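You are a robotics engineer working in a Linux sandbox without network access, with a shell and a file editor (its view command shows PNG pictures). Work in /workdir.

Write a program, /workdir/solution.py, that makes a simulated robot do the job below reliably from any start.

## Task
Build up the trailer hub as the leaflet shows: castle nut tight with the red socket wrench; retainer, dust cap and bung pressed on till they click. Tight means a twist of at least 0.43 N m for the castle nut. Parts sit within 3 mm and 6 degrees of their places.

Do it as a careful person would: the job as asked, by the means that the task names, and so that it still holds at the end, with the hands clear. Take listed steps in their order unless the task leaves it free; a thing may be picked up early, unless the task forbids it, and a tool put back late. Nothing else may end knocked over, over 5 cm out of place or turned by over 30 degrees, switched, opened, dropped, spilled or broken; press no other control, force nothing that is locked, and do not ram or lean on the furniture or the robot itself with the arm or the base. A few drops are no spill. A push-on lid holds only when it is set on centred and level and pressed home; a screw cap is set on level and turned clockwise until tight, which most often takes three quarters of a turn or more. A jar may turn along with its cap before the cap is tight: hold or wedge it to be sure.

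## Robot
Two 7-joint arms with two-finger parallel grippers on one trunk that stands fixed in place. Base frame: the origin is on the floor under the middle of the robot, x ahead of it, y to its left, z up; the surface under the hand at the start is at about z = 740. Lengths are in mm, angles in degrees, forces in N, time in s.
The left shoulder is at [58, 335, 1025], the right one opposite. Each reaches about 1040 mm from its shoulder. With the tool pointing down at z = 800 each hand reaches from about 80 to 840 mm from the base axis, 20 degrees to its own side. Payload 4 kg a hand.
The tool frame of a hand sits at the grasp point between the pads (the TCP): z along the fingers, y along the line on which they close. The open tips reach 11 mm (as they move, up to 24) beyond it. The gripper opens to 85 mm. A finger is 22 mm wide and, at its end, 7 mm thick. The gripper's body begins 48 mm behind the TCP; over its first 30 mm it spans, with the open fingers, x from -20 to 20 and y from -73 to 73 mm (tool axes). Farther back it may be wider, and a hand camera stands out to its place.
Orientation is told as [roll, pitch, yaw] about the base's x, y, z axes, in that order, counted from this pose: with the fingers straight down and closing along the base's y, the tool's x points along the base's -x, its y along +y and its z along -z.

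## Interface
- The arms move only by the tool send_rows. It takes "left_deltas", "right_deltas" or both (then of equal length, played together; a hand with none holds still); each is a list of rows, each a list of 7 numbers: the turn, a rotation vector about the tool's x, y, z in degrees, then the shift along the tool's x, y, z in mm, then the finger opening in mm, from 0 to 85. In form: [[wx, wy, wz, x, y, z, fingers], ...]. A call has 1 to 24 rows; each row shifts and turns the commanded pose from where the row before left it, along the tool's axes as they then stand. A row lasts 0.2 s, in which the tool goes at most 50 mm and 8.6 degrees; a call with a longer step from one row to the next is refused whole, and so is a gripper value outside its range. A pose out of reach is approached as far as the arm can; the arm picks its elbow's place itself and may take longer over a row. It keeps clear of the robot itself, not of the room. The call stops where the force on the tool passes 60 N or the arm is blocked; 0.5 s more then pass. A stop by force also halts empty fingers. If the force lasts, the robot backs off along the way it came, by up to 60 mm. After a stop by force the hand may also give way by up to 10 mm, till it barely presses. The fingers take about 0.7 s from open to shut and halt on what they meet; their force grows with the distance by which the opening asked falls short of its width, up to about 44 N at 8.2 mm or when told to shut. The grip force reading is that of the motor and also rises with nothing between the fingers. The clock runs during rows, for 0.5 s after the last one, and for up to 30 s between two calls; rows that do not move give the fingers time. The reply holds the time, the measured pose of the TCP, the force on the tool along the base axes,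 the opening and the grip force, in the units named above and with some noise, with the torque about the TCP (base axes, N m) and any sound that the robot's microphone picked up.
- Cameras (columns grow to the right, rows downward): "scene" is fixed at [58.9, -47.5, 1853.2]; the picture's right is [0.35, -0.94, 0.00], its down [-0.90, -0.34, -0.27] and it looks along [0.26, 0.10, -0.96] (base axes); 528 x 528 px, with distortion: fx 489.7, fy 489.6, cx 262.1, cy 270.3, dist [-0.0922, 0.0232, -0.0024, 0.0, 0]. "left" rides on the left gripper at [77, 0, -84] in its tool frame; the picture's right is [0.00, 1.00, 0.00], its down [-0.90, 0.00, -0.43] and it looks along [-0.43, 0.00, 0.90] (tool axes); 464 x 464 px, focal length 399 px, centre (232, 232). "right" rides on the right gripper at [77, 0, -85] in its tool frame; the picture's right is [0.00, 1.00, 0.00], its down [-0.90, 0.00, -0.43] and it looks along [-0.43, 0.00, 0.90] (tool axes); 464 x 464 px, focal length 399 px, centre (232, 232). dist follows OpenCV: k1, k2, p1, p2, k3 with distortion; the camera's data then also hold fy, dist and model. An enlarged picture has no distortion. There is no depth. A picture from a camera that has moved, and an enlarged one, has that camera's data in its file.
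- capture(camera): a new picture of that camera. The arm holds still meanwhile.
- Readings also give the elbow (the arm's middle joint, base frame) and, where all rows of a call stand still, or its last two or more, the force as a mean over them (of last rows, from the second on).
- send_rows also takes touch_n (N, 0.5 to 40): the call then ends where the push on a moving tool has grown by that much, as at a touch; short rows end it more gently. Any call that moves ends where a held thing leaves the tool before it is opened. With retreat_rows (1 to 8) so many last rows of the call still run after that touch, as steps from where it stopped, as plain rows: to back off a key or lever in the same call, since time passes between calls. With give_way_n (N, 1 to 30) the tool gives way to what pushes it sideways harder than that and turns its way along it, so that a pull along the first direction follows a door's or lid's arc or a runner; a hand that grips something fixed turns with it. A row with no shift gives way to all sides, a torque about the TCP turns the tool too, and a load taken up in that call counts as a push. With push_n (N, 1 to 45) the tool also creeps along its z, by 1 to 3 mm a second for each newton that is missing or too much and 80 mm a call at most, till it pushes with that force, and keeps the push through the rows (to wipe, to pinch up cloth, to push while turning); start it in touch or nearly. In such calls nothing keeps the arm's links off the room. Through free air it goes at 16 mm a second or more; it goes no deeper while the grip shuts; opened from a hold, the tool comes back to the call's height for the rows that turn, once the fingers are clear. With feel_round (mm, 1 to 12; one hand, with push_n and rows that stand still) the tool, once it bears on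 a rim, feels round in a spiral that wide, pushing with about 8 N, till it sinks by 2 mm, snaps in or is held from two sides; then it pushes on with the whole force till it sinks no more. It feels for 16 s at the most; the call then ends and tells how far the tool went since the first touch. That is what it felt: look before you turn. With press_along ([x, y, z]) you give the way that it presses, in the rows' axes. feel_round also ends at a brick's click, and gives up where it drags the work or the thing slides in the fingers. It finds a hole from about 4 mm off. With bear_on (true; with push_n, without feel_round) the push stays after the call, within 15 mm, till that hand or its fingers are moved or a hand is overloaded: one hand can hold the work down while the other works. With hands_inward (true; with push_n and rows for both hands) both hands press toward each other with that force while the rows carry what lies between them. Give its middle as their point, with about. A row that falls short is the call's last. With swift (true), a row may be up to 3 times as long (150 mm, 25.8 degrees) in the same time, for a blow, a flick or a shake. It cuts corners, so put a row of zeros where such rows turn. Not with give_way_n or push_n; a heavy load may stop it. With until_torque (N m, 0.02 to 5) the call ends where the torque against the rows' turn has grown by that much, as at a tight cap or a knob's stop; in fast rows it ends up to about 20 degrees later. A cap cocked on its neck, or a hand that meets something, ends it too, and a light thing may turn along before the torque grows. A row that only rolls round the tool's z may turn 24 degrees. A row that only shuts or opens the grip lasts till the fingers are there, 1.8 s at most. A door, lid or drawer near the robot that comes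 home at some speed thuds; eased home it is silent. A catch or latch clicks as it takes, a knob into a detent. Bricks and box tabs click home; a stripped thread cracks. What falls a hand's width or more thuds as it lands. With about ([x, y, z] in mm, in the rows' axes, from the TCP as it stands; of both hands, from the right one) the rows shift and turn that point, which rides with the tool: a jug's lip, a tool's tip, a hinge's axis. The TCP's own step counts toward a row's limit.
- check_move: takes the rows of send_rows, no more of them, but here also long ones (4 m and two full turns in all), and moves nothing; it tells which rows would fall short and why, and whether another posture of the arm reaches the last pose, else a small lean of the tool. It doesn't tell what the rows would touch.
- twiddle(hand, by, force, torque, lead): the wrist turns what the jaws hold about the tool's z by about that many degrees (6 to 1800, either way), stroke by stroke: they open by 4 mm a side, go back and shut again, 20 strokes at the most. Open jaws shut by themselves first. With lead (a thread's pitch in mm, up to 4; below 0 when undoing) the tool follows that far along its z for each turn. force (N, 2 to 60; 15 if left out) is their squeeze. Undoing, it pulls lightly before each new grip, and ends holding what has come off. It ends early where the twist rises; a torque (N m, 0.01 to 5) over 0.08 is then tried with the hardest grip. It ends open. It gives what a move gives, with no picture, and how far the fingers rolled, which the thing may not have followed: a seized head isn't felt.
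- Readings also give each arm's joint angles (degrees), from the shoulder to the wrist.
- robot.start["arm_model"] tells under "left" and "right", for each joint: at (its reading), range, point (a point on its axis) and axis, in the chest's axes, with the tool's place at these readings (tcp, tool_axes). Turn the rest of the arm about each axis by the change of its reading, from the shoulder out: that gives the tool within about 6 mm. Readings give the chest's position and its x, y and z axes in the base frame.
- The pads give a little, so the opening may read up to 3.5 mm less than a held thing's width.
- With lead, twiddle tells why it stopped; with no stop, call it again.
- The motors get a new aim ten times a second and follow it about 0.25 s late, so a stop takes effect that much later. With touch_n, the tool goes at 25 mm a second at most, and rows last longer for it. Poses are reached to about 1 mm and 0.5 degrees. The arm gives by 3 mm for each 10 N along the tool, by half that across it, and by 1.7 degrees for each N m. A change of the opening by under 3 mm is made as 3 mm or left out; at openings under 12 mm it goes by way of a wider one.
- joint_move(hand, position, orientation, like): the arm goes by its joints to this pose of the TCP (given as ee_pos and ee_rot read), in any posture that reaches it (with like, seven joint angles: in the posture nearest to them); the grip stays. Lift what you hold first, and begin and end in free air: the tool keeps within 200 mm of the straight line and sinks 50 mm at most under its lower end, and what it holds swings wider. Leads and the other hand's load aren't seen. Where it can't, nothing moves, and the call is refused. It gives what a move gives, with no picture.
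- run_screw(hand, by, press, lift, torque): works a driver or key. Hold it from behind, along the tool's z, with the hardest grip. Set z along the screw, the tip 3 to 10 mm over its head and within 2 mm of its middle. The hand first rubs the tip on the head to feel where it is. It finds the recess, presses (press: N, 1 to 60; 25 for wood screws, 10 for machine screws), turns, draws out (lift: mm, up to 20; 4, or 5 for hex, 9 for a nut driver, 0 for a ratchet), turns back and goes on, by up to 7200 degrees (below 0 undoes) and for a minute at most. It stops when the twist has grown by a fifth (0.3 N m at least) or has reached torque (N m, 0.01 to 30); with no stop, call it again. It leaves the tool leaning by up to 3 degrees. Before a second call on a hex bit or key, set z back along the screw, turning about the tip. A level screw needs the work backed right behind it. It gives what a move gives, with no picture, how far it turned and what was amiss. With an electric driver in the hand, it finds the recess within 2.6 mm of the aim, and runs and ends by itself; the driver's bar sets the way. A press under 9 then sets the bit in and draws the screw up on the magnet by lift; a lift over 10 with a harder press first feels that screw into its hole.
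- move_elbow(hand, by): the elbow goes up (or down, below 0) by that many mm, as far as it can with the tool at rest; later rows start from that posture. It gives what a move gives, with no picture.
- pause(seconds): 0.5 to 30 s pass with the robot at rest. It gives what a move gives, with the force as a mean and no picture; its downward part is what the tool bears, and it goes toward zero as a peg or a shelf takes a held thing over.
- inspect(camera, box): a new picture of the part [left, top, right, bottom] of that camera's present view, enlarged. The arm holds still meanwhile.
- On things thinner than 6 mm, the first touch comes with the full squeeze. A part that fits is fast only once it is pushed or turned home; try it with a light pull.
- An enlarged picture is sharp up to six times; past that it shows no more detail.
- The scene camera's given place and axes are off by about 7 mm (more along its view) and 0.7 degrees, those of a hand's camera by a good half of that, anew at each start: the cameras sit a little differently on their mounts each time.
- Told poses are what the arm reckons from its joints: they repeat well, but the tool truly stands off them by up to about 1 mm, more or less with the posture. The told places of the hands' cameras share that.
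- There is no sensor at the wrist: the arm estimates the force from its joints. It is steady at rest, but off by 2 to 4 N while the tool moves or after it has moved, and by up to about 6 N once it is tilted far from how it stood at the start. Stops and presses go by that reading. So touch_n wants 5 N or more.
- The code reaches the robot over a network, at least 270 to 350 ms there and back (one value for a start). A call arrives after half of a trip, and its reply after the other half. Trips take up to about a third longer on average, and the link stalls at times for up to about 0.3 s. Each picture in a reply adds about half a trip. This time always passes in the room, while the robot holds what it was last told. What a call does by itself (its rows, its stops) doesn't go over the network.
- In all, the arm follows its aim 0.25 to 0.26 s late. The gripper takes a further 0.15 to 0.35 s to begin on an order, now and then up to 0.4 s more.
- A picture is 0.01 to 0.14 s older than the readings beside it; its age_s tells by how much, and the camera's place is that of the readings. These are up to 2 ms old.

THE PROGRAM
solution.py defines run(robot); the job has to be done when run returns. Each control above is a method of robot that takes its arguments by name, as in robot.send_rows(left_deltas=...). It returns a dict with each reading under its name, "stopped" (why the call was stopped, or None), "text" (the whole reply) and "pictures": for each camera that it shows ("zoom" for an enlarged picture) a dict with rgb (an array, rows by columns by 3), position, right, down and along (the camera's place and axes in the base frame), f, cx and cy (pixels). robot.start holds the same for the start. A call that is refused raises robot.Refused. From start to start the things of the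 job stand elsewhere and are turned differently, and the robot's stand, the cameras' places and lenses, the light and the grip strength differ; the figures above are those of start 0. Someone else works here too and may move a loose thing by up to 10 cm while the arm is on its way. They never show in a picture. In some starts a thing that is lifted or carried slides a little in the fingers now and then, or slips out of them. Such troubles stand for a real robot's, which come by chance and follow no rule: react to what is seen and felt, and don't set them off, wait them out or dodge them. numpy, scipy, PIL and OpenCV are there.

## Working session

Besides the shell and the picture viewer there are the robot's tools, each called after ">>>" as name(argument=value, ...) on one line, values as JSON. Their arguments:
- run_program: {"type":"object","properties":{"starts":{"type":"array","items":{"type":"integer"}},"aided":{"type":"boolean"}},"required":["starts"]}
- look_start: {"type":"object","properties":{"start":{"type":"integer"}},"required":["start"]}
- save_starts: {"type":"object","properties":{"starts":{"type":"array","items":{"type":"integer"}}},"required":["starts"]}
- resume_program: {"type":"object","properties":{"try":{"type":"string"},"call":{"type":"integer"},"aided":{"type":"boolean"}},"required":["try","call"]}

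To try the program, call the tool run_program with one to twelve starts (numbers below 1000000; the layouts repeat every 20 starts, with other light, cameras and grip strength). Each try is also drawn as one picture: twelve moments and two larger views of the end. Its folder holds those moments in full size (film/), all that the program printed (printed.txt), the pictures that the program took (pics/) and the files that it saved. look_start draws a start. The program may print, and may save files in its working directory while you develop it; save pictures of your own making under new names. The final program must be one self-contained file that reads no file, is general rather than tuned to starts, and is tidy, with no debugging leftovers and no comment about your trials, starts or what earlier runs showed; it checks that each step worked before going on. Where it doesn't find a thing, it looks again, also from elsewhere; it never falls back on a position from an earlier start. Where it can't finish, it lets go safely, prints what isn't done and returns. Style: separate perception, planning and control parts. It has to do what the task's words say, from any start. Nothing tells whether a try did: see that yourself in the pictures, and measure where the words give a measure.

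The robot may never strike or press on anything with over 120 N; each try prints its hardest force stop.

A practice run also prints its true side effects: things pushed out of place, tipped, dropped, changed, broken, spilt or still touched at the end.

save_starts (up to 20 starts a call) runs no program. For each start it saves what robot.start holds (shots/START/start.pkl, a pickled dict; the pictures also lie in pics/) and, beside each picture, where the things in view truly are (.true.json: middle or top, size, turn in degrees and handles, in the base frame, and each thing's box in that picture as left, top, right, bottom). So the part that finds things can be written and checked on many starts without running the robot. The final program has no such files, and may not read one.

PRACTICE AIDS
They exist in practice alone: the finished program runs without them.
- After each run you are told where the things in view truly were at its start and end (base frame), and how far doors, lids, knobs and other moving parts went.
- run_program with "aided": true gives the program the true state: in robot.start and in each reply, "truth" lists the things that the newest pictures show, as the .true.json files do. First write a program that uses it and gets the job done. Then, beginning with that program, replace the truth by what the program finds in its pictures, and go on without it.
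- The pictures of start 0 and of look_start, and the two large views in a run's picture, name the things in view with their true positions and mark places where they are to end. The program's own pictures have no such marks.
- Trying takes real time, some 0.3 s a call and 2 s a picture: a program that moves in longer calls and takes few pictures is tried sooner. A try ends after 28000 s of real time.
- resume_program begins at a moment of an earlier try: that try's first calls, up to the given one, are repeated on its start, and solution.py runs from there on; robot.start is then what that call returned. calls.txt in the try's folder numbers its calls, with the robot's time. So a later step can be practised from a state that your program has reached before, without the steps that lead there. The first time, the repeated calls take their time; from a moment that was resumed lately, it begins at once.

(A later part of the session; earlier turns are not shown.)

```bash
cd /workdir; cat src/d_plan.py
```

```text
# ======================================================================================
# Planning
# ======================================================================================

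HAND_DOWN = np.diag([-1.0, 1.0, -1.0])
TRAVEL_Z = 960.0
SEARCH_Z = 1000.0
WRIST_TO_TCP = 309.5
UPPER_ARM = 420.8
FOREARM = 400.0
ROLL_RANGE = (18.0, 332.0)
PALM_DEPTH = 46.0
PAD_HALF = 11.0
LEAST_ROOM = 8.0
MOST_ROOM = 20.0
CARRY_GAP = 20.0
EASY_LEAN = 18.0
MOST_LEAN = 54.0
TIPPING_GAP = 16.0
NEAR_EDGE_X = 300.0
WAY_POINTS = 41


@dataclass(frozen=True)
class Pose:
    """A hand's pose: the yaw counts on through full turns, the lean is a turn about the hand's axes."""
    pos: np.ndarray
    yaw: float
    lean: np.ndarray = field(default_factory=lambda: np.zeros(3))

    @property
    def rot(self):
        return turn(UP * self.yaw) @ HAND_DOWN @ turn(self.lean)

    def shifted(self, shift):
        return replace(self, pos=self.pos + shift)

    def at(self, z):
        return replace(self, pos=at_height(self.pos, z))

    def leaned(self, angle):
        return replace(self, lean=vec(0, angle, 0))

    def towards(self, other, share):
        return Pose(self.pos + share * (other.pos - self.pos), self.yaw + share * (other.yaw - self.yaw),
                    self.lean + share * (other.lean - self.lean))


@dataclass(frozen=True)
class Reach:
    """Where one arm works at ease. A roll is the wrist's turn, from one end of its range."""
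    sign: int

    @property
    def shoulder(self):
        return vec(58, 335 * self.sign, 1025)

    def azimuth(self, place):
        return bearing_of(place[:2] - self.shoulder[:2])

    def pose(self, pos, roll):
        return Pose(np.asarray(pos, float), self.azimuth(pos) + self.sign * roll)

    def roll(self, pose):
        return self.sign * (pose.yaw - self.azimuth(pose.pos))

    def yaws(self, place, yaw, period):
        """The yaws within the wrist's range that equal `yaw` up to the period."""
        choices = yaw % period + period * np.arange(-720 // period, 720 // period)
        rolls = self.sign * (choices - self.azimuth(place))
        return choices[(rolls >= ROLL_RANGE[0]) & (rolls <= ROLL_RANGE[1])]

    def nearest_yaw(self, place, yaw, period, roll=180.0):
        wanted = self.pose(place, roll).yaw
        return float(min(self.yaws(place, yaw, period), key=lambda choice: abs(choice - wanted)))

    def allows(self, pose):
        """The arm is neither stretched nor folded, the elbow stays ahead of the shoulder, the wrist isn't cramped."""
        wrist = pose.pos - WRIST_TO_TCP * pose.rot[:, 2] - self.shoulder
        distance = np.linalg.norm(wrist)
        if not 266 <= distance <= 722 or np.linalg.norm(wrist - UPPER_ARM * UP) < 350:
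            return False
        slope = (np.arcsin(wrist[2] / distance)
                 - np.arccos((distance ** 2 + FOREARM ** 2 - UPPER_ARM ** 2) / (2 * distance * FOREARM)))
        return angle_between(np.cos(slope) * heading(bearing_of(wrist)) + np.sin(slope) * UP, pose.rot[:, 2]) < 112

    def strain(self, place):
        """A toll for working at a place: it grows with the stretch, and with reaching across the trunk."""
        distance, across = apart(place, self.shoulder), -self.sign * self.azimuth(place)
        return 0.02 * abs(distance - 480) + max(distance - 600, 0) * (0.1 + 0.015 * max(across - 55, 0))

    def eased(self, pose, most=28.0):
        """The pose with the least change of lean that the arm allows, or None."""
        for change in sorted(span(most, 1.0), key=abs):
            if self.allows(pose.leaned(pose.lean[1] + change)):
                return pose.leaned(pose.lean[1] + change)
        return None

    def swing(self, start, end):
        """The way from start to end along an arc about the shoulder."""
        way = []
        for share in np.linspace(0, 1, WAY_POINTS):
            azimuth, radius = (1 - share) * self.polar(start.pos) + share * self.polar(end.pos)
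            pose = start.towards(end, share)
            way.append(replace(pose, pos=at_height(self.shoulder + radius * heading(azimuth), pose.pos[2])))
        return way

    def way_between(self, start, end):
        """The swing from start to end; where the arm allows no lean on the way, it leans at the ends only."""
        plumb = [self.eased(pose.leaned(0)) or pose for pose in (start, end)]
        ways = (self.swing(start, end), [*self.swing(*plumb), end])
        return min(ways, key=lambda way: sum(not self.allows(pose) for pose in way[1:WAY_POINTS - 1]))

    def polar(self, place):
        return vec(self.azimuth(place), apart(place, self.shoulder))

    @property
    def wound_up(self):
        """The roll from which the wrist can turn farthest clockwise."""
        return ROLL_RANGE[self.sign > 0]

    @property
    def rest(self):
        return self.pose(vec(430, 560 * self.sign, 1050), 180)

    def lookouts(self, round_number):
        """Poses from which the hand's camera covers this arm's half of the table; each round has others."""
        shift = (0, 70, -60)[round_number % 3]
        places = ((450, 390, 1060, 0), (600, 390, 1100, 25.5), (600, 130, 1100, 25.5), (450, 130, 1060, 0))
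        return [Pose(vec(x + abs(shift) / 2, self.sign * (y + shift), z), self.sign * 180.0).leaned(lean)
                for x, y, z, lean in places]

    def watching(self, pose):
        """The pose, drawn back so that the camera has what lies under it in the middle of its view."""
        return self.eased(pose.shifted(25 * pose.rot[:, 0])) or self.eased(pose)


def in_steps(way, step, turn_step):
    """The same way, cut into steps no longer than those given; each leg may have a step of its own."""
    shifts, turns = np.array([(np.linalg.norm(b.pos - a.pos), np.hypot(b.yaw - a.yaw, np.linalg.norm(b.lean - a.lean)))
                              for a, b in zip(way, way[1:])]).T
    efforts = np.maximum(shifts / step, turns / turn_step) + 1e-9
    marks = np.cumsum([0, *efforts])
    places = np.interp(np.linspace(0, marks[-1], int(np.ceil(marks[-1])) + 1), marks, np.arange(len(way)))
    legs = np.minimum(places.astype(int), len(way) - 2)
    return [way[leg].towards(way[leg + 1], place - leg) for leg, place in zip(legs, places)]


def finger_reach(opening):
    """How far the finger tips stand out beyond the TCP; they move on an arc as they close."""
    return 11 + (np.sqrt(57.15 ** 2 - (opening / 2 - 4.9) ** 2) - 43) * 13 / 13.9


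def cylinders_of(thing):
    """Upright cylinders that enclose a standing thing, as rows of x, y, top z and radius."""
    own = thing.kind.cylinders
    return np.column_stack([thing.pos + own[:, [0, 1, 3]] @ thing.rot.T, own[:, 2]])


def in_the_way(thing, cylinders):
    """The cylinders that are neither beneath a thing nor inside it, and what stands out of it when it lies."""
    inside = np.linalg.norm(cylinders[:, :2] - thing.pos[:2], axis=1) + cylinders[:, 3] < thing.kind.width / 2
    prongs = cylinders_of(thing)[::-1][:len(thing.kind.bulk) if thing.on_its_side else 0]
    return np.vstack([cylinders[(cylinders[:, 2] > thing.lowest + 3) & ~inside], prongs])


def leaflet_cylinders(foot):
    """The leaflet as a sheet that leans back from its foot line."""
    start, end = (at_height(corner, TABLE_Z) for corner in sorted(foot, key=lambda corner: corner[1]))
    slope = UP + 0.45 * unit(np.cross(end - start, UP))
    points = np.linspace(start, end, 30)[:, None] + np.linspace(5, 265, 14)[:, None] * slope
    return np.column_stack([points.reshape(-1, 3), np.full(30 * 14, 8.0)])


def clearance(pose, width, cylinders):
    """The least gap between the cylinders and a hand that is about to close on this width."""
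    inner, half = width / 2, (width + LEAST_ROOM) / 2
    tips = finger_reach(width)
    boxes = np.array([(-11, 11, inner, half + 9, tips + 2), (-12, 12, inner, half + 14, tips - 8),    # fingers
                      (-17, 17, 0, half + 30, -18), (-21, 21, 0, max(65, half + 35), -45),            # palm
                      (-56, 100, 0, 25, -80), (-42, 42, 0, 42, -92), (30, 82, 0, 52, -126),           # wrist
                      (12, 25, 0, 8, -5)])                                              # the camera's sight
    back, front, near, far, bottom = boxes.T[:, :, None]
    heights = (cylinders[:, 2:3] - TABLE_Z) * (0, 0, 1, 0)
    discs = np.vstack([cylinders - share * heights for share in (0, 0.25, 0.5, 0.75)])
    x, y, z = ((discs[:, :3] - pose.pos) @ pose.rot).T
    beside = np.hypot(x - np.clip(x, back, front), np.abs(y) - np.clip(np.abs(y), near, far))
    beyond = z - bottom - discs[:, 3] * np.hypot(*pose.rot[:2, 2])
    return float(np.maximum(beside - discs[:, 3], beyond).min(initial=np.inf))


def grasp_opening(pose, width, cylinders):
    """How wide the fingers may be open on their way to a thing."""
    return width + float(np.clip(2 * clearance(pose, width, cylinders), LEAST_ROOM, MOST_ROOM))


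def room_round(thing, cylinders):
    """The least gap between a carried thing and the table or the cylinders."""
    own = cylinders_of(thing)
    beside = np.linalg.norm(own[:, None, :2] - cylinders[:, :2], axis=2) - own[:, 3:] - cylinders[:, 3]
    beside -= thing.kind.height * np.hypot(*thing.axis[:2])
    return float(min(thing.lowest - TABLE_Z, np.maximum(beside, thing.lowest - cylinders[:, 2]).min()))


def detour(reach, start, end, radius, cylinders):
    """Of the gentle curves from start to end, one that is short and leads a load over few things."""
    way = reach.swing(start, end)
    angles = np.linspace(0, np.pi, WAY_POINTS)
    bulges = grid(span(200, 25), span(75, 25)) @ np.sin([angles, 2 * angles])
    curves = [pose.pos for pose in way] + bulges[..., None] * heading(bearing_of(end.pos - start.pos) + 90)
    flat = curves[..., :2]
    gaps = (np.linalg.norm(flat[..., None, :] - cylinders[:, :2], axis=-1) - cylinders[:, 3]).min(-1) - radius
    outside = (flat[..., 0] < NEAR_EDGE_X) | (np.abs(np.linalg.norm(flat - reach.shoulder[:2], axis=-1) - 500) > 190)
    tolls = 1 + 6 * np.clip(1.5 - gaps / CARRY_GAP, 0, 1) + 10 * outside
    costs = (np.linalg.norm(np.diff(flat, axis=1), axis=-1) * (tolls[:, 1:] + tolls[:, :-1])).sum(1)
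    return [replace(pose, pos=pos) for pose, pos in zip(way, curves[costs.argmin()])]


def carrying_way(reach, hold, start, end, cylinders):
    """A way that leads the held thing close over whatever is beneath it, so that it can't fall far."""
    def eased(pose):
        return reach.eased(pose) or pose

    def lowest_free(pose):
        for z in np.arange(TABLE_Z + CARRY_GAP, TRAVEL_Z + 20, 5.0):
            raised = eased(pose.at(z))
            if (room_round(hold.carried_by(raised), cylinders) >= CARRY_GAP
                    and clearance(raised, hold.kind.width, cylinders) >= CARRY_GAP / 3):
                break
        return z

    way = detour(reach, start, end, hold.kind.extent, cylinders)
    run = np.cumsum([0] + [apart(a.pos, b.pos) + 0.2 * abs(a.yaw - b.yaw) for a, b in zip(way, way[1:])])
    floors = np.array([lowest_free(pose) for pose in way])
    heights = (floors - 4 * np.maximum(np.abs(run - run[:, None]) - 12, 0)).max(axis=1)
    return [eased(pose.at(z)) for pose, z in zip(way, heights)] + [eased(end)]


def grasp_yaws(reach, thing):
    """The hand's yaws in which the pads close well on a thing."""
    kind = thing.kind
    if thing.on_its_side:
        return reach.yaws(thing.pos, bearing_of(thing.axis), 180)
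    if kind.period:
        return reach.yaws(thing.pos, thing.yaw - kind.skew, kind.period)
    return reach.yaws(thing.pos, reach.pose(thing.pos, 180).yaw, 10)


def squared_up(reach, thing, yaw):
    """A thing and the hand's yaw for it, near the one given.

    Of the turns in which the thing looks alike, it is given the one that goes with that yaw.
    """
    kind = thing.kind
    if kind.period or thing.on_its_side:
        yaw = min(grasp_yaws(reach, thing), key=lambda choice: abs(choice - yaw))
    if thing.on_its_side:
        return thing, yaw
    angle = yaw + kind.skew - thing.yaw
    angle -= wrap(angle, kind.period) if kind.period else 0
    return thing.moved(rotation=wrap(angle) * thing.axis * np.sign(thing.axis[2])), yaw


def grasp_pose(thing, yaw, lean):
    """The pose in which the finger tips close on the thing at the height that suits it."""
    kind = thing.kind
    pose = Pose(thing.pos, yaw).leaned(lean)
    cosine, sine, _ = heading(abs(lean))
    if thing.upright:
        # A low rim is taken near the lower corner of leaning pads.
        sideways, lengthways = 5.0 if kind.tips < 0 and abs(lean) > 3 else PAD_HALF, 0.0
        contact = at_height(thing.pos + thing.axis * (kind.tips + 6), thing.pos[2] + kind.tips + sideways * sine)
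    else:
        # The pads overlap the waist as far as their lowest corner, which stays off the table, lets them.
        room = thing.waist[2] - thing.lowest - 0.4
        sideways = min(PAD_HALF, 0.45 * room / max(sine, 0.01))
        contact, lengthways = thing.waist, min(8, (room - sideways * sine) / cosine)
    tips = contact + pose.rot @ vec(np.sign(lean) * (PAD_HALF - sideways), 0, lengthways)
    return replace(pose, pos=tips - finger_reach(kind.width) * pose.rot[:, 2])


def grasp_choices(reach, thing, cylinders, leans):
    """The grasps that an arm can make, as (gap, merit, pose): roomy, upright, centred and at ease is best.

    For each yaw, the hand takes the first of the leans that the arm allows.
    """
    choices = []
    for yaw in grasp_yaws(reach, thing):
        centred = next(filter(reach.allows, (grasp_pose(thing, yaw, lean) for lean in leans)), None)
        raised = centred and reach.eased(centred.at(TRAVEL_Z))
        if raised is None:
            continue
        for aside in (0, -3, 3, -6, 6):
            pose = centred.shifted(aside * heading(yaw))
            gap = clearance(pose, thing.kind.width, cylinders)
            merit = (min(gap, 30) + 4 * min(gap - 8, 0) - 1.2 * abs(pose.lean[1]) - 2 * abs(aside)
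                     - 0.02 * abs(reach.roll(pose) - 180) - 0.05 * abs(raised.lean[1]) - reach.strain(thing.pos))
            choices.append((gap, merit, pose))
    return choices


def as_gripped(thing, pose):
    """A thing in the frame of the hand that has closed on it: the pads have centred and squared it."""
    hold = thing.seen_from(pose)
    pads = hold.pos + hold.axis * (thing.kind.tips + 6 if thing.upright else thing.kind.waist)
    squaring = np.degrees(np.arcsin(hold.axis[1])) * unit(np.cross(vec(0, 1, 0), hold.axis))
    return hold.moved((0, -pads[1], 0), squaring, pads)


def tipping_way(thing, start, angle):
    """The way on which the hand lifts a thing and tips it about the line between the pads."""
    pivot = thing.waist + UP * (TABLE_Z - thing.lowest + thing.kind.radius + 8)
    poses = (start.leaned(start.lean[1] + angle * share) for share in np.linspace(0, 1, 9))
    return [replace(pose, pos=pivot - pose.rot @ thing.seen_from(start).waist) for pose in poses]


def tipping_choices(reach, thing, cylinders):
    """The ways to tip a fallen thing on towards upright where it lies, as (gap, merit, grasp, angle).

    The hand leans across the arm's direction, and farthest to the side where its camera goes up.
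    """
    size = min(thing.tilt, 95) if thing.on_its_side else thing.kind.upset
    choices = []
    for yaw in grasp_yaws(reach, thing):
        askew = abs(wrap(reach.roll(Pose(thing.pos, yaw)) - 90, 180))
        along_it = thing.on_its_side and np.cross(heading(yaw + 90), thing.axis)[2] < 0
        if askew > 45 or (size < MOST_LEAN + 5 and not along_it):
            continue
        first = min(size, MOST_LEAN) if along_it else MOST_LEAN - size
        angle = -size if along_it else size
        start = grasp_pose(thing, yaw, first)
        way = [start, *tipping_way(thing, start, angle), grasp_pose(thing, yaw, first + angle)]
        if all(reach.allows(pose) for pose in way):
            gap = min(clearance(pose, thing.kind.width, cylinders) for pose in way)
            choices.append((gap, min(gap, 40) - 0.3 * askew - 5 * along_it, start, angle))
    return choices


def tipping_spot(reach, hold, near, cylinders, places):
    """A pose, not far off, that lays a held, fallen thing where there is most room to tip it."""
    spots = []
    for place in places:
        if 380 < apart(place, reach.shoulder) < 580 and abs(reach.azimuth(place)) < 65:
            room = (np.linalg.norm(cylinders[:, :2] - place[:2], axis=1) - cylinders[:, 3]).min() - hold.kind.extent
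            for roll in (90, 270):
                pose = reach.pose(place, roll).leaned(near.lean[1])
                carried = hold.carried_by(pose)
                laid = carried.laid_on(place)
                gaps = [gap for gap, *_ in tipping_choices(reach, laid, cylinders)] if room > 25 else []
                merit = (min(max(gaps, default=0), 36) + 0.3 * min(room, 70) - 0.02 * apart(place, near.pos)
                         - 0.01 * abs(roll - reach.roll(near)))
                spots.append((merit, pose.shifted(laid.pos - carried.pos)))
    return max(spots, key=lambda entry: entry[0], default=(0, near))[1]


def pressing_pose(reach, kind, top):
    """The pose in which the lowest line of the finger tips runs through the middle of a part's top."""
    pose = reach.pose(top, 180).leaned(kind.press_lean)
    tips = vec(-PAD_HALF * np.sign(kind.press_lean), 0, finger_reach(kind.press_opening))
    return pose.shifted(-pose.rot @ tips)


def carrying_pose(hold, foot, yaw):
    """The pose in which a held thing stands upright with its foot at the given place."""
    pose = Pose(foot, yaw).leaned(np.degrees(np.arctan2(hold.axis[0], -hold.axis[2])))
    return replace(pose, pos=foot - pose.rot @ hold.pos)


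def skew_of(hold):
    """A held thing's yaw less the hand's."""
    return hold.carried_by(carrying_pose(hold, np.zeros(3), 0.0)).yaw
```

```bash
cd /workdir; cat src/e_control.py
```

```text
# ======================================================================================
# Control
# ======================================================================================

class Trouble(Exception):
    """A step can't be done."""


class Slipped(Trouble):
    """The held thing has left the fingers."""


class WontFit(Trouble):
    """The held thing doesn't go onto the spindle."""


class Arm:
    """One arm with its gripper and camera. `pose` is where it is, `aim` where it was last sent."""

    def __init__(self, robot, side):
        self.robot, self.side = robot, side
        self.reach = Reach(1 if side == "left" else -1)
        self.correction = np.zeros(6)
        self.asked_opening = 85.0
        self.clicked = False
        self.carrying = False
        self.failures = []      # the poses in which it failed to grasp
        self.read(robot.start)
        self.aim = self.pose
        self.mount = View(robot.start["pictures"][side]).seen_from(self.pose)

    # ---- readings and pictures

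    def read(self, reply):
        def reading(name):
            return np.asarray(reply[f"{self.side}_{name}"], float)

        self.joints, self.force = reading("joint angles"), reading("contact_force")
        self.twist, self.opening = float(reading("moment")[2]), float(reading("opening"))
        self.listen(reply)
        pos, turned = reading("ee_pos"), Rotation.from_euler("xyz", reading("ee_rot"), degrees=True)
        rough_yaw = self.reach.pose(pos, 175 - self.joints[6]).yaw
        yaw = rough_yaw + wrap(2 * np.degrees(np.arctan2(*turned.as_quat()[2:])) - rough_yaw)
        self.pose = Pose(pos, yaw, turn_of(Pose(pos, yaw).rot.T @ turned.as_matrix() @ HAND_DOWN))

    def listen(self, reply):
        self.clicked |= any(line.startswith("heard") and ("snap" in line or "click" in line)
                            for line in reply.get("text", "").splitlines())

    def view_in(self, reply, name):
        self.listen(reply)
        return View(reply["pictures"][name], self.correction)

    def look(self):
        return self.view_in(self.robot.capture(camera=self.side), self.side)

    def look_at(self, point, radius):
        """An enlarged picture of what lies within the radius of a point."""
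        local = (point - self.pose.pos) @ self.pose.rot
        size = self.mount.rgb.shape[0]
        half = min((radius + 7) * self.mount.pixels_per_mm(local), size / 2)
        middle = np.clip(self.mount.project(local), half, size - half)
        box = [int(round(value)) for value in (*(middle - half), *(middle + half))]
        return self.view_in(self.robot.inspect(camera=self.side, box=box), "zoom")

    # ---- plain moves

    def take_reply(self, reply):
        """Note a reply. Tells whether the call was stopped."""
        self.read(reply)
        stopped = reply.get("stopped")
        if stopped:
            self.aim = self.pose
            dbg('   stop', self.pose.pos, self.force, stopped[:90]) if 'as much as was asked' not in stopped else None
        if stopped and self.carrying and "left the tool" in stopped:
            raise Slipped("a thing has left the fingers")
        return bool(stopped)

    def send(self, rows, **options):
        rows = [[float(value) for value in (*row, self.asked_opening)] for row in rows]
        return self.take_reply(self.robot.send_rows(**{f"{self.side}_deltas": rows}, **options))

    def follow(self, way, step=45.0, turn_step=8.0, **options):
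        """Go through the poses in rows no longer than the steps. Tells whether it was stopped."""
        poses = in_steps([self.aim, *way], step, turn_step)
        rows = [(*turn_of(a.rot.T @ b.rot), *((b.pos - a.pos) @ a.rot)) for a, b in zip(poses, poses[1:])]
        for first in range(0, len(rows), 24):
            if self.send(rows[first:first + 24], **options):
                return True
            self.aim = poses[min(first + 24, len(rows))]
        return False

    def move(self, target, **options):
        return self.follow([target], **options)

    def feel_to(self, target, touch=8.0, step=4.0):
        """Move gently till the hand touches something. Tells whether it did."""
        return self.move(target, step=step, touch_n=touch)

    def settle(self, target, within=0.35):
        """Trim away what is left between the hand and a target close by, unless the hand bears on something."""
        for _ in range(6):
            self.aim = self.pose
            square = np.linalg.norm(turn_of(self.pose.rot.T @ target.rot)) < 0.6
            error = target.pos - self.pose.pos
            if (square and np.linalg.norm(error * (1, 1, 0.6)) < within) or (error[2] < 0 and self.force[2] > 10):
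                break
            gain = 0.65 if np.linalg.norm(error) < 2 else 1.0
            self.move(replace(self.pose if square else target, pos=self.pose.pos + gain * error))
        self.aim = replace(self.pose, pos=target.pos)

    def set_fingers(self, opening):
        self.asked_opening = opening
        self.send([np.zeros(6)])

    def rise(self, z=TRAVEL_Z, step=30.0):
        """Go straight up to at least this height, leaning only as far as the reach asks for."""
        for _ in range(3):
            if self.pose.pos[2] > z - 4:
                return
            target = self.aim.at(z)
            self.move(self.reach.eased(target) or target, step=step)
            self.aim = self.pose

    def travel(self, target):
        """Go over everything on the table to a pose at least as high as TRAVEL_Z. Tells whether it got there."""
        self.rise(min(target.pos[2], TRAVEL_Z + 30))
        for attempt in range(3):
            if attempt:
                dbg('   posture', self.pose.pos, target.pos, self.joints)
                self.straighten()
            self.aim = self.pose
            self.follow(self.reach.way_between(self.pose, target))
            arrived = np.linalg.norm(self.pose.pos - target.pos) < 10 and abs(self.pose.yaw - target.yaw) < 5
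            if arrived and abs(self.joints[2]) < 75:
                break
        return arrived

    def straighten(self):
        """Bring the elbow back over the line from shoulder to hand."""
        azimuth = self.reach.azimuth(self.pose.pos)
        roll = float(np.clip(self.reach.roll(self.pose), *ROLL_RANGE))
        pose = self.reach.pose(at_height(self.reach.shoulder + 470 * heading(azimuth), 1080), roll)
        try:
            self.take_reply(self.robot.joint_move(
                hand=self.side, position=pose.pos.tolist(), orientation=[0.0, 0.0, float(wrap(pose.yaw))],
                like=[-self.reach.sign * azimuth, 25.0, 0.0, 70.0, 0.0, 85.0, 180 - roll]))
        except self.robot.Refused:
            pass
        self.aim = self.pose

    def park(self):
        if np.linalg.norm(self.pose.pos - self.reach.rest.pos) > 15:
            self.travel(self.reach.rest)

    # ---- moves in contact

    def feel_for_hole(self, width, push=10.0):
        """Feel round on a rim till the held thing sinks in."""
        self.send([np.zeros(6)] * 4, push_n=push, feel_round=width, press_along=(-UP @ self.pose.rot).tolist())
        self.aim = self.pose

    def press(self, force, until_click=False):
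        """Push straight down from a touch, giving way sideways, till nothing yields any more at this force.

        Gives the height of the hand under the load, and comes back off it.
        """
        start, idle = self.aim, self.force
        for _ in range(30):
            before, load = self.pose.pos[2], self.force - idle
            sideways = np.clip(0.35 * load[:2], -2, 2)
            deeper = np.clip((force - load[2]) / 1.4, 0.5, 5)
            stopped = self.move(self.aim.shifted((*sideways, -deeper)))
            dbg('     press', self.pose.pos, self.force, self.opening, self.clicked) if VERBOSE else None
            at_rest = self.force[2] - idle[2] > force - 2 and before - self.pose.pos[2] < 0.3
            if stopped or at_rest or (until_click and self.clicked) or start.pos[2] - self.pose.pos[2] > 35:
                break
        lowest = self.pose.pos[2]
        dbg('   pressed', self.pose.pos, self.force, self.opening, self.clicked)
        self.move(start.shifted(5 * UP), step=10.0)
        self.aim = self.pose
        return lowest

    def turn_about(self, axis, angle, pitch=0.0, **options):
        """Turn the hand about the upright line through a place, following a thread of this pitch."""
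        start = self.aim
        way = [replace(start, pos=axis + turn(UP * part) @ (start.pos - axis) + UP * pitch * part / 360,
                       yaw=start.yaw + part) for part in np.linspace(0, angle, WAY_POINTS)]
        return self.follow(way, **options)

    def clockwise_room(self):
        """How far the wrist can still turn clockwise."""
        return self.aim.yaw - min(self.reach.pose(self.aim.pos, roll).yaw for roll in ROLL_RANGE)

    def steady_twist(self):
        self.send([np.zeros(6)] * 4)
        return self.twist

    def twiddle(self, angle):
        """Turn a nut lightly clockwise in the fingers, stroke by stroke. Tells whether it met resistance."""
        reply = self.robot.twiddle(hand=self.side, by=float(angle), force=15.0, torque=0.08, lead=THREAD_PITCH)
        self.read(reply)
        self.aim, self.asked_opening = self.pose, min(85.0, self.opening)
        dbg('   twiddle', self.pose.pos, self.pose.lean, self.joints[6], {k: v for k, v in reply.items() if not k.startswith(('left', 'right', 'chest', 'text', 'pictures', 'truth'))})
        return bool(reply.get("stopped"))
```

```bash
cd /workdir; sed -n 1,330p src/f_job.py
```

```text
# ======================================================================================
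# The job
# ======================================================================================

TIGHT_TWIST = 0.9
SEAT_SLACK = 2.0
NEAR_SPINDLE = 40.0


class Scene:
    """What is known about the table."""

    def __init__(self):
        self.top = None
        self.spindle = None
        self.leaflet = np.zeros((0, 4))
        self.stand = np.zeros((0, 4))
        self.loose = {}         # by kind, the things as they were last seen standing
        self.fallen = {}        # by kind, where a thing that fell is to be looked for
        self.fitted = []
        self.misses = []        # the sightings at which a grasp has failed

    def wanted(self):
        """The kinds that should be standing about."""
        return [kind for kind in LOOSE
                if kind not in self.fallen and all(part.kind is not kind for part in self.fitted)]

    def doubts(self, thing):
        """Whether a sighting lies where grasps have failed before, more often than its match makes up for."""
        misses = sum(miss.kind is thing.kind and apart(miss.pos, thing.pos) < 12 for miss in self.misses)
        return misses >= (5 if thing.match > SURE_MATCH else 2)

    def in_core(self, place):
        """Whether a place is so near the spindle that only a thing threaded onto it can be there."""
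        return apart(place, self.spindle.pos) < 32

    def note(self, sightings):
        """Take the best sighting of each kind; one place holds one thing only. Gives the kinds taken."""
        accepted = []
        for thing in sorted(sightings, key=lambda sighting: -sighting.match):
            taken = any(other.kind is thing.kind or self.covers(other, thing.pos) for other in accepted)
            on_spindle = self.spindle is not None and apart(thing.pos, self.spindle.pos) < 70
            known = self.loose.get(thing.kind)
            least = 0.5 if known and apart(known.pos, thing.pos) > 15 else 0.3
            if thing.match >= least and not (taken or on_spindle or self.doubts(thing)):
                accepted.append(thing)
                self.loose[thing.kind] = thing
        if WASHER in self.loose:
            self.stand = np.array([(*self.loose[WASHER].pos[:2], TABLE_Z + z, radius) for radius, z in WASHER_STAND])
        return [thing.kind for thing in accepted]

    @staticmethod
    def covers(thing, place):
        return any(apart(cylinder, place) < cylinder[3] + 5 for cylinder in cylinders_of(thing))

    def others(self, kind):
        return [self.spindle, *self.fitted, *(thing for thing in self.loose.values() if thing.kind is not kind)]

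    def obstacles(self, kind):
        """Cylinders round everything but the thing of this kind."""
        return np.vstack([*map(cylinders_of, self.others(kind)), self.stand, self.leaflet])

    def lookalikes(self, kind):
        """Cylinders round everything else, each with a fifth value: whether it has the kind's colours."""
        def shares(materials):
            return not set(materials.split()).isdisjoint(kind.materials.split())

        def marked(cylinders, materials):
            slim = cylinders[:, 3] < 25
            return np.column_stack([cylinders, shares(materials) | (slim & shares("steel dark"))])

        return np.vstack([*(marked(cylinders_of(thing), thing.kind.materials) for thing in self.others(kind)),
                          marked(self.stand[:0] if kind is WASHER else self.stand, "wood gold"),
                          marked(self.leaflet, kind.materials)])

    def floors(self, view, place, kind):
        """The levels on which a thing may lie that a view shows at a place."""
        levels = [TABLE_Z]
        cylinders = np.vstack([*map(cylinders_of, self.others(kind)), self.stand])
        for *middle, z, radius in sorted(cylinders, key=lambda cylinder: cylinder[2]):
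            beneath = apart(view.level_with(place, z + kind.height / 2), middle) < radius + 5
            if beneath and z > levels[-1] + 4 and (radius > 32 or not self.in_core(middle)):
                levels.append(z)
        return levels

    @property
    def stack_top(self):
        return max(thing.top[2] for thing in (self.spindle, *self.fitted))


class Job:
    def __init__(self, robot):
        self.arms = [Arm(robot, "left"), Arm(robot, "right")]
        self.scene = Scene()
        self.axes = {}
        self.homes = {}
        self.hold = None
        self.surveys = 0
        self.nut_yaw = None
        self.nut_is_tight = False

    def use(self, arm):
        """One arm works at a time; the other waits at its side."""
        for other in self.arms:
            if other is not arm:
                other.park()
        self.arm = arm

    @property
    def axis(self):
        """The spindle's axis, as the working arm measures it."""
        return self.axes[self.arm.side]

    # ---- getting to know the table

    def lookouts(self):
        """Poses, each with its arm, from which the hands' cameras cover the whole table."""
        self.surveys += 1
        return [(arm, pose) for arm in sorted(self.arms, key=lambda arm: arm is not self.arm)
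                for pose in arm.reach.lookouts(self.surveys - 1)]

    def look_from(self, arm, pose):
        self.use(arm)
        arm.asked_opening = 85.0
        arm.travel(pose)
        return arm.look()

    def survey(self):
        """Look over the whole table, and note what stands on it."""
        scene = self.scene
        views = [self.look_from(arm, pose) for arm, pose in self.lookouts()]
        if scene.spindle is None:
            plates = [thing for view in views for thing in spot(view, [SPINDLE]) if thing.match > GOOD_MATCH]
            scene.spindle = max(plates, key=lambda thing: thing.match, default=None)
            scene.top = table_top(views)
        if scene.spindle is not None and not len(scene.leaflet):
            foot = leaflet_foot(views, scene.spindle.pos[0])
            if foot is not None:
                scene.leaflet = leaflet_cylinders(foot)
        scene.note([thing for view in views for thing in spot(view, scene.wanted())])
        dbg('survey', [(k.name[:6], round(t.match, 2)) for k, t in scene.loose.items()])

    def measure_spindle(self, arm):
        """Calibrate an arm's camera on the spindle, and measure the spindle's axis with it."""
        self.use(arm)
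        spindle = self.scene.spindle
        for rolls in ((60, 300, 180), (90, 270, 170)):
            plates, tips = [], []
            for roll in rolls:
                pose = arm.reach.pose(at_height(spindle.pos, TRAVEL_Z), roll)
                arm.travel(pose.shifted(15 * pose.rot[:, 0]))
                plates.append(arm.look())
                tips.append(arm.look_at(spindle.top, 16))
            correction, found = calibrate(plates, tips, spindle)
            tip = locate_tip(tips[-1], found, 1.8)
            if found.match > GOOD_MATCH:
                arm.correction, self.scene.spindle = correction, found
                self.axes[arm.side] = (found.pos + tip.pos) / 2 if tip.match > GOOD_MATCH else found.pos
                dbg('axis', arm.side, self.axes[arm.side], found.yaw)
                return
        raise Trouble("the spindle can't be measured")

    def prepare(self):
        for arm in self.arms:
            arm.park()
        while self.scene.spindle is None and self.surveys < 3:
            self.survey()
        if self.scene.spindle is None:
            raise Trouble("the spindle isn't to be seen")
        for arm in self.arms[::-1]:
            self.measure_spindle(arm)

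    # ---- finding a thing

    def preference(self, arm, pose):
        """Merit for keeping to the working arm, less a toll for each like grasp that has failed."""
        merit = 3.0 * (arm is self.arm)
        for other in self.arms:
            for failed in other.failures:
                if apart(pose.pos, failed.pos) < 30:
                    merit -= 15 * (abs(wrap(pose.yaw - failed.yaw, 180)) < 25)
                    merit -= 25 * (other is arm and abs(pose.yaw - failed.yaw) < 45
                                   and abs(pose.lean[1] - failed.lean[1]) < 10)
        return merit

    def choose_grasp(self, thing):
        """Give the work to the arm that suits a thing best. Gives its grasp, which leans far only for room."""
        obstacles = in_the_way(thing, self.scene.obstacles(thing.kind))
        choices = []
        for leans in (sorted(span(EASY_LEAN, 1.0), key=abs), [-15.0], [15.0], [-25.0], [25.0], [-35.0], [35.0]):
            choices += [(merit + self.preference(arm, pose), gap, arm, pose) for arm in self.arms
                        for gap, merit, pose in grasp_choices(arm.reach, thing, obstacles, leans)]
            choices.sort(key=lambda choice: -choice[0])
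            if choices and choices[0][1] > 4:
                break
        if not choices:
            raise Trouble(f"the {thing.kind.name} is out of reach")
        _, gap, arm, pose = choices[0]
        dbg('  grasp', arm.side, thing.pos, 'roll', round(arm.reach.roll(pose)), 'lean', pose.lean[1], 'aside', round(apart(pose.pos, grasp_pose(thing, pose.yaw, pose.lean[1]).pos)), 'gap', round(gap))
        self.use(arm)
        return pose

    def choose_tipping(self, thing):
        """Give the work to an arm that can tip a fallen thing where it lies. Gives its grasp and angle, or None."""
        if thing.tilt < 30 or thing.lowest > TABLE_Z + 4:
            return None
        obstacles = self.scene.obstacles(thing.kind)
        choices = [(merit + 12 * (arm is self.arm) + self.preference(arm, grasp), arm, grasp, angle)
                   for arm in self.arms for gap, merit, grasp, angle in tipping_choices(arm.reach, thing, obstacles)
                   if gap > TIPPING_GAP and self.preference(arm, grasp) > -50]
        if not choices:
            return None
        _, arm, grasp, angle = max(choices, key=lambda choice: choice[0])
        dbg('  tip', arm.side, round(thing.tilt), 'roll', round(arm.reach.roll(grasp)), grasp.lean[1], angle)
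        self.use(arm)
        return grasp, angle

    def find_standing(self, kind):
        """Find a thing that stands as it was laid out, and end with a hand over it. Gives it, or None."""
        scene, last_survey = self.scene, self.surveys + 2
        for _ in range(8):
            while kind not in scene.loose and self.surveys < last_survey:
                self.survey()
            if kind not in scene.loose:
                break
            thing = scene.loose[kind]
            pose = self.choose_grasp(thing).at(TRAVEL_Z)
            view = self.look_from(self.arm, self.arm.reach.watching(pose))
            if kind not in scene.note(spot(view, scene.wanted())):
                dbg('  not there', kind.name)
                del scene.loose[kind]
            elif apart(scene.loose[kind].pos, thing.pos) < 20:
                return scene.loose[kind]
        return None

    def poses_round(self, place):
        """Poses, each with its arm, from which a hand's camera sees a place from three sides."""
        arm = min(self.arms, key=lambda arm: abs(apart(place, arm.reach.shoulder) - 480) - 150 * (arm is self.arm))
        poses = (arm.reach.watching(arm.reach.pose(at_height(place, SEARCH_Z), roll)) for roll in (180, 70, 290))
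        return [(arm, pose) for pose in poses if pose is not None]

    def hunt(self, kind, stations):
        """Look for a fallen thing from one station after the other. Gives its best sighting, or None."""
        scene, sightings = self.scene, []
        for arm, pose in stations:
            wide = self.look_from(arm, pose)
            for place in spot_strays(wide, kind, scene.top, scene.lookalikes(kind)):
                view = arm.look_at(place, 1.3 * kind.extent + 18)
                thing = locate_fallen(view, kind, place, scene.floors(view, place, kind))
                dbg('  fallen?', place, round(thing.match, 2), round(thing.tilt), round(thing.lowest), err(thing))
                if thing.match > FAIR_MATCH and not (scene.doubts(thing) or scene.in_core(thing.middle)):
                    if thing.match > SURE_MATCH:
                        return thing
                    sightings.append(thing)
        return max(sightings, key=lambda thing: thing.match, default=None)

    def find_fallen(self, kind):
        """Find a thing that fell, wherever and however it lies. Gives it, or None."""
        scene = self.scene
        if apart(scene.fallen[kind], self.axis) < NEAR_SPINDLE:
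            thing = self.see_on_spindle(kind)
            if thing.match > GOOD_MATCH and not scene.doubts(thing):
                return thing
        for least in (GOOD_MATCH, FAIR_MATCH, FAIR_MATCH, FAIR_MATCH):
            near = self.hunt(kind, self.poses_round(scene.fallen[kind]))
            if near is not None and near.match > least:
                scene.fallen[kind] = near.middle
                return near
            sightings = [thing for thing in (near, self.hunt(kind, self.lookouts())) if thing is not None]
            if sightings:
                scene.fallen[kind] = max(sightings, key=lambda thing: thing.match).middle
            else:
                scene.misses.clear()
        return None

    def find(self, kind):
        scene = self.scene
        if kind not in scene.fallen:
            last_seen = scene.loose.get(kind)
            thing = self.find_standing(kind)
            if thing is not None:
                return thing
            if last_seen is not None:
                self.homes.setdefault(kind, last_seen)
            scene.misses.clear()
            scene.loose.pop(kind, None)
            scene.fallen[kind] = (last_seen or scene.spindle).pos
        thing = self.find_fallen(kind)
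        if thing is None:
            raise Trouble(f"the {kind.name} isn't to be seen")
        return thing

    # ---- taking things and putting them down

    def try_grasp(self, thing, pose):
        """Close the fingers on a thing, from about this pose. Tells whether it is held."""
        arm, kind = self.arm, thing.kind
        aside = pose.pos - grasp_pose(thing, pose.yaw, pose.lean[1]).pos
        depth = kind.height - kind.tips + 12 if thing.upright else kind.radius + 20
        approach = depth * (-pose.rot[:, 2] if abs(pose.lean[1]) > 20 else UP)
        opening = grasp_opening(pose, kind.width, in_the_way(thing, self.scene.obstacles(kind)))
        arm.asked_opening = opening
        ready = pose.shifted(approach)
        above = ready.at(max(TRAVEL_Z, ready.pos[2]))
        if not arm.travel(arm.reach.eased(above) or above) or arm.feel_to(ready, touch=10.0, step=20.0):
            return False
        seen = locate(arm.look_at(thing.top if thing.upright else thing.middle, kind.extent + 8), thing, 8)
        dbg('  close', round(seen.match, 2), err(seen), 'moved', seen.pos - thing.pos)
        if seen.match < (FAIR_MATCH if thing.upright else 0.15):
            return False
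        seen, yaw = squared_up(arm.reach, seen, pose.yaw)
        pose = grasp_pose(seen, yaw, pose.lean[1]).shifted(aside)
        arm.settle(pose.shifted(approach), within=0.5)
        if arm.feel_to(pose) and arm.pose.pos[2] > pose.pos[2] + 2 - min(kind.tips, 0):
            return False
        arm.settle(pose, within=0.5)
        arm.set_fingers(kind.squeeze)
        dbg('  gripped', arm.pose.pos - pose.pos, arm.opening, arm.force)
        slack = 0 if seen.upright else 0.2 * kind.width
        if -kind.gives - slack < arm.opening - kind.width < 2.5 + slack and self.lift(seen):
            return True
        arm.set_fingers(opening)
        return False

    def lift(self, thing):
        """Raise the thing on which the fingers have closed a little. Tells whether it came along."""
        arm = self.arm
        start = arm.aim
        self.homes.setdefault(thing.kind, thing)
```

```bash
cd /workdir; sed -n 331,650p src/f_job.py
```

```text
        self.scene.loose.pop(thing.kind, None)
        self.hold, arm.carrying = as_gripped(thing, arm.pose), True
        if arm.feel_to(start.shifted(CARRY_GAP * UP), touch=35.0):
            self.hold, arm.carrying = None, False
            arm.feel_to(start)
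        return arm.carrying

    def take(self, kind):
        """Get a thing into a hand, upright."""
        scene = self.scene
        for _ in range(12):
            thing = self.find(kind)
            pose, angle = self.choose_tipping(thing) or (self.choose_grasp(thing), None)
            if not self.try_grasp(thing, pose):
                dbg('  missed')
                scene.misses.append(thing)
                self.arm.failures.append(pose)
            elif thing.upright and abs(pose.lean[1]) <= EASY_LEAN:
                scene.fallen.pop(kind, None)
                return
            elif angle is not None:
                scene.fallen[kind] = self.tip_over(angle)
            else:
                scene.fallen[kind] = self.lay_in_the_clear()
            self.arm.rise(step=15.0)
        raise Trouble(f"the {kind.name} can't be grasped")

    def tip_over(self, angle):
        """Tip the held, fallen thing on towards upright where it lay. Gives its place."""
        arm = self.arm
        arm.follow(tipping_way(self.hold.carried_by(arm.pose), arm.aim, angle), step=8.0, turn_step=4.0)
        return self.set_down()

    def lay_in_the_clear(self):
        """Lay the held, fallen thing where there is room to tip it. Gives its place."""
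        arm, kind = self.arm, self.hold.kind
        failures = [failed.pos for other in self.arms for failed in other.failures]
        places = [place for place in inner_places(self.scene.top) if all(apart(place, at) > 70 for at in failures)]
        pose = tipping_spot(arm.reach, self.hold, arm.pose, self.scene.obstacles(kind), places)
        self.carry_to(pose.shifted(CARRY_GAP * UP))
        return self.set_down()

    def check_hold(self):
        """See how the held thing lies in the fingers now."""
        arm, kind = self.arm, self.hold.kind
        if arm.opening < (kind.squeeze or kind.width) - 6:
            raise Slipped()
        carried = self.hold.carried_by(arm.pose)
        view = arm.look() if kind.height > 50 else arm.look_at(carried.top, kind.width / 2 + 10)
        seen = locate_held(view.seen_from(arm.pose), self.hold, arm.opening)
        dbg('  hold', round(seen.match, 2), seen.pos - self.hold.pos, err(seen.carried_by(arm.pose)))
        if seen.match > GOOD_MATCH:
            self.hold = seen
        elif kind.squeeze and seen.match < 0.3:
            raise Slipped()

    def carry_to(self, pose):
        arm, scene = self.arm, self.scene
        obstacles = scene.obstacles(self.hold.kind)
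        if any(kind not in scene.loose and kind is not self.hold.kind for kind in scene.wanted()):
            obstacles = np.vstack([obstacles, (*pose.pos[:2], TABLE_Z + WRENCH.height, 1000)])
        way = carrying_way(arm.reach, self.hold, arm.aim, pose, obstacles)
        dbg('  carry', [round(p.pos[2]) for p in way[::3]])
        steps = np.interp([self.hold.carried_by(pose).lowest - TABLE_Z for pose in way], (25, 70), (15, 35))
        if arm.follow(way, step=steps) or np.linalg.norm(arm.pose.pos - way[-1].pos) > 10:
            dbg('  carry fell short', arm.pose.pos, arm.joints)
            arm.travel(way[-1].at(max(way[-1].pos[2], TRAVEL_Z)))
            arm.move(way[-1], step=15.0)

    def let_go(self):
        """Open the fingers. Gives the place that the thing had in them."""
        arm, thing = self.arm, self.hold.carried_by(self.arm.pose)
        self.hold, arm.carrying = None, False
        arm.set_fingers(thing.kind.width + 12)
        return thing.middle

    def set_down(self):
        """Lower the held thing till it touches, let it go and draw the hand back. Gives its place."""
        arm = self.arm
        drop = self.hold.carried_by(arm.pose).lowest - TABLE_Z + 8
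        arm.feel_to(arm.aim.shifted(-drop * UP), touch=6.0, step=2.0)
        dbg('  set down', round(self.hold.carried_by(arm.pose).lowest - TABLE_Z, 1), arm.force)
        place = self.let_go()
        arm.move(arm.aim.shifted(-40 * arm.aim.rot[:, 2]), step=10.0)
        return place

    def put_back(self):
        """Stand the held thing where it was first taken from, turned as it was."""
        arm, home = self.arm, self.homes[self.hold.kind]
        yaw = arm.reach.nearest_yaw(home.pos, home.yaw - skew_of(self.hold), home.kind.period or 90)
        self.carry_to(carrying_pose(self.hold, home.pos + CARRY_GAP * UP, yaw))
        self.check_hold()
        arm.settle(carrying_pose(self.hold, home.pos + 12 * UP, yaw), within=0.7)
        self.set_down()
        self.scene.loose[home.kind] = home
        arm.rise(step=15.0)

    # ---- fitting things on the spindle

    @property
    def held_height(self):
        return self.hold.carried_by(self.arm.pose).pos[2] - TABLE_Z

    def lower_onto_spindle(self, yaw=None, roll=180.0):
        """Lower the held thing as far as it goes by itself, turned to `yaw` if that matters."""
        arm, kind = self.arm, self.hold.kind

        def over_spindle(gap):
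            hand_yaw = arm.reach.pose(self.axis, roll).yaw
            if yaw is not None:
                period = NUT.period if kind is WRENCH else kind.period
                hand_yaw = arm.reach.nearest_yaw(self.axis, yaw - skew_of(self.hold), period, roll)
            return carrying_pose(self.hold, at_height(self.axis, self.scene.stack_top + gap), hand_yaw)

        self.carry_to(over_spindle(CARRY_GAP))
        for _ in range(3):
            self.check_hold()
            start = over_spindle(6)
            arm.settle(start)
            lowest = start.pos[2] - (self.held_height - kind.seat) - 4
            end = start.at(max(lowest, self.scene.spindle.top[2] - PALM_DEPTH))
            arm.feel_to(end)
            dbg('  lowered', round(self.held_height, 1), arm.pose.pos - start.pos, arm.force)
            for width in (2.0, 4.0):
                if self.held_height > kind.entry:
                    arm.feel_for_hole(width)
                    arm.feel_to(arm.aim.at(end.pos[2]))
                    dbg('  felt', round(self.held_height, 1), arm.pose.pos - start.pos, arm.force)
            if self.held_height <= kind.entry:
                return
            arm.rise(start.pos[2] + 10, step=10.0)
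        raise WontFit(f"the {kind.name} doesn't go onto the spindle")

    def see_on_spindle(self, kind):
        """Look at the part that was put on last."""
        arm = self.arm
        top = TABLE_Z + kind.seat + kind.height
        z = max(self.scene.stack_top, top) + 45
        arm.rise(z, step=15.0)
        arm.asked_opening = 85.0
        arm.move(Pose(at_height(self.axis, z), arm.aim.yaw))
        seen = locate_on_spindle(arm.look_at(at_height(self.axis, top + 5), kind.extent + 10), kind, self.axis)
        dbg('  seen', round(seen.match, 2), 'over seat', round(seen.pos[2] - TABLE_Z - kind.seat, 1), 'tilt', round(seen.tilt), err(seen))
        return seen

    def put_on(self, kind):
        """Get a part onto the spindle, also if it falls on the way."""
        for _ in range(7):
            try:
                self.take(kind)
                self.arm.clicked = False
                if kind is NUT:
                    self.lower_onto_spindle(roll=self.arm.reach.wound_up)
                    self.start_nut()
                else:
                    self.lower_onto_spindle(self.scene.spindle.yaw + 45 if kind is HUB else None)
            except Slipped:
                dbg('  SLIPPED', self.arm.pose.pos, self.arm.opening)
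            place = self.let_go()
            if apart(place, self.axis) < NEAR_SPINDLE:
                seen = self.see_on_spindle(kind)
                if seen.match > GOOD_MATCH and seen.pos[2] - TABLE_Z < kind.entry + 2:
                    return
            self.scene.fallen[kind] = place
        raise Trouble(f"the {kind.name} keeps falling")

    def press_home(self, kind, force):
        """Press a part down with the finger tips. Gives how far over its seat it ends."""
        arm = self.arm
        top = at_height(self.axis, TABLE_Z + kind.seat + kind.height)
        home = pressing_pose(arm.reach, kind, top)
        start = home.shifted(UP * (max(self.scene.stack_top - top[2], 0) + 12))
        arm.asked_opening = kind.press_opening
        arm.move(start)
        arm.settle(start)
        arm.feel_to(home.shifted(-3 * UP), touch=6.0)
        left = arm.press(force, until_click=kind.clicks) - home.pos[2]
        arm.rise(start.pos[2], step=15.0)
        return left

    def seat(self, kind):
        """Press a part home, and see that it sits there."""
        for force in (kind.press_force, 46.0, 53.0, 53.0):
            left = self.press_home(kind, force)
            dbg('  left', round(left, 1))
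            if self.arm.clicked if kind.clicks else left < SEAT_SLACK:
                seen = self.see_on_spindle(kind)
                if seen.match > FAIR_MATCH:
                    return seen
        raise Trouble(f"the {kind.name} doesn't go home")

    def start_nut(self):
        """Give the nut its first turn while it is still held level."""
        arm = self.arm
        arm.move(arm.aim.shifted(-0.5 * UP))
        arm.turn_about(self.hold.carried_by(arm.pose).pos, -arm.clockwise_room(), THREAD_PITCH)
        dbg('  started', round(self.held_height, 1), arm.force, arm.twist)

    def run_nut_down(self):
        """Turn the nut down its thread with the fingers, till it is about to meet the washer."""
        arm = self.arm
        for _ in range(6):
            seen = self.see_on_spindle(NUT)
            gap = seen.pos[2] - TABLE_Z - NUT.seat
            if gap < SEAT_SLACK:
                return seen
            yaw = arm.reach.nearest_yaw(self.axis, seen.yaw - NUT.skew, NUT.period)
            pose = grasp_pose(Thing(NUT, at_height(self.axis, seen.pos[2])), yaw, 0.0)
            arm.asked_opening = NUT.width + 12
            arm.move(pose.shifted(25 * UP))
            arm.settle(pose.shifted(25 * UP))
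            arm.feel_to(pose)
            arm.settle(pose)
            arm.twiddle(np.clip(360 * (gap - 1) / THREAD_PITCH, 180, 1080))
        raise Trouble("the castle nut doesn't run down its thread")

    def fit(self, kind):
        self.put_on(kind)
        seen = self.run_nut_down() if kind is NUT else self.seat(kind)
        self.scene.fitted.append(Thing(kind, at_height(self.axis, TABLE_Z + kind.seat), turn(UP * seen.yaw)))

    # ---- the wrench

    def pull_wrench(self):
        """Turn the wrench clockwise as far as the wrist goes, or till the nut is tight. Tells which."""
        arm = self.arm
        socket, idle = self.hold.carried_by(arm.pose).pos, arm.steady_twist()
        twist, nudges = 0.0, 0
        while arm.clockwise_room() > 3 and twist < TIGHT_TWIST:
            if nudges:
                nudges -= 1
                arm.turn_about(socket, -1.0)
            elif arm.turn_about(socket, -min(arm.clockwise_room(), 19), turn_step=0.8,
                                until_torque=max(TIGHT_TWIST - twist, 0.3)):
                nudges = 4
            twist = arm.steady_twist() - idle
            dbg('  turned', round(arm.pose.yaw, 1), round(twist, 2), nudges)
        arm.turn_about(socket, 1.5 + 2.5 * max(twist, 0))
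        dbg('  eased', round(arm.pose.yaw, 1), round(arm.twist - idle, 2), arm.force)
        return twist >= TIGHT_TWIST

    def work_wrench(self):
        """Set the held wrench on the nut and pull, stroke after stroke, till the nut is tight."""
        arm = self.arm
        for _ in range(4):
            if self.nut_is_tight:
                return
            self.lower_onto_spindle(self.nut_yaw, arm.reach.wound_up)
            arm.move(arm.aim.shifted(0.7 * UP))
            self.nut_is_tight = self.pull_wrench()
            self.nut_yaw = self.hold.carried_by(arm.pose).yaw
            arm.rise(arm.pose.pos[2] + 40, step=8.0)
            self.check_hold()

    def wrench_is_home(self):
        home = self.homes[WRENCH]
        return locate(self.arm.look_at(home.top, WRENCH.extent + 15), home, 12).match > FAIR_MATCH

    def tighten_nut(self):
        """Tighten the nut with the wrench, and stand the wrench where it was."""
        for _ in range(7):
            if WRENCH not in self.scene.fallen and not self.nut_is_tight:
                self.nut_yaw = self.see_on_spindle(NUT).yaw
            try:
                self.take(WRENCH)
                with suppress(WontFit):
                    self.work_wrench()
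                self.put_back()
            except Slipped:
                dbg('  SLIPPED', self.arm.pose.pos, self.arm.opening)
                self.scene.fallen[WRENCH] = self.let_go()
                continue
            if not self.wrench_is_home():
                self.scene.fallen[WRENCH] = self.scene.loose.pop(WRENCH).pos
            elif self.nut_is_tight:
                return
        raise Trouble("the wrench can't be put back" if self.nut_is_tight else "the castle nut doesn't get tight")

    # ---- the whole

    def steps(self):
        """The steps of the leaflet, each with its name."""
        steps = [(f"fit the {kind.name}", partial(self.fit, kind)) for kind in PARTS]
        steps.insert(PARTS.index(NUT) + 1, ("tighten the castle nut and put the wrench back", self.tighten_nut))
        return [("find the spindle", self.prepare), *steps]

    def stand_down(self, refused):
        """Put down whatever is held, and take both hands out of the way."""
        if self.hold is not None:
            for put_down in (self.put_back, self.set_down):
                with suppress(Trouble, refused):
                    put_down()
                    break
        if self.hold is not None:
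            self.let_go()
        for arm in sorted(self.arms, key=lambda arm: arm is not self.arm):
            with suppress(Trouble, refused):
                arm.park()


def run(robot):
    job = Job(robot)
    steps = job.steps()
    try:
        while steps:
            dbg('==', steps[0][0])
            steps[0][1]()
            del steps[0]
        print("The hub is built up.")
    except Exception as trouble:
        dbg(traceback.format_exc())
        print(f"Stopped: {trouble}. Not done: {'; '.join(name for name, _ in steps)}.")
    job.stand_down(robot.Refused)
```

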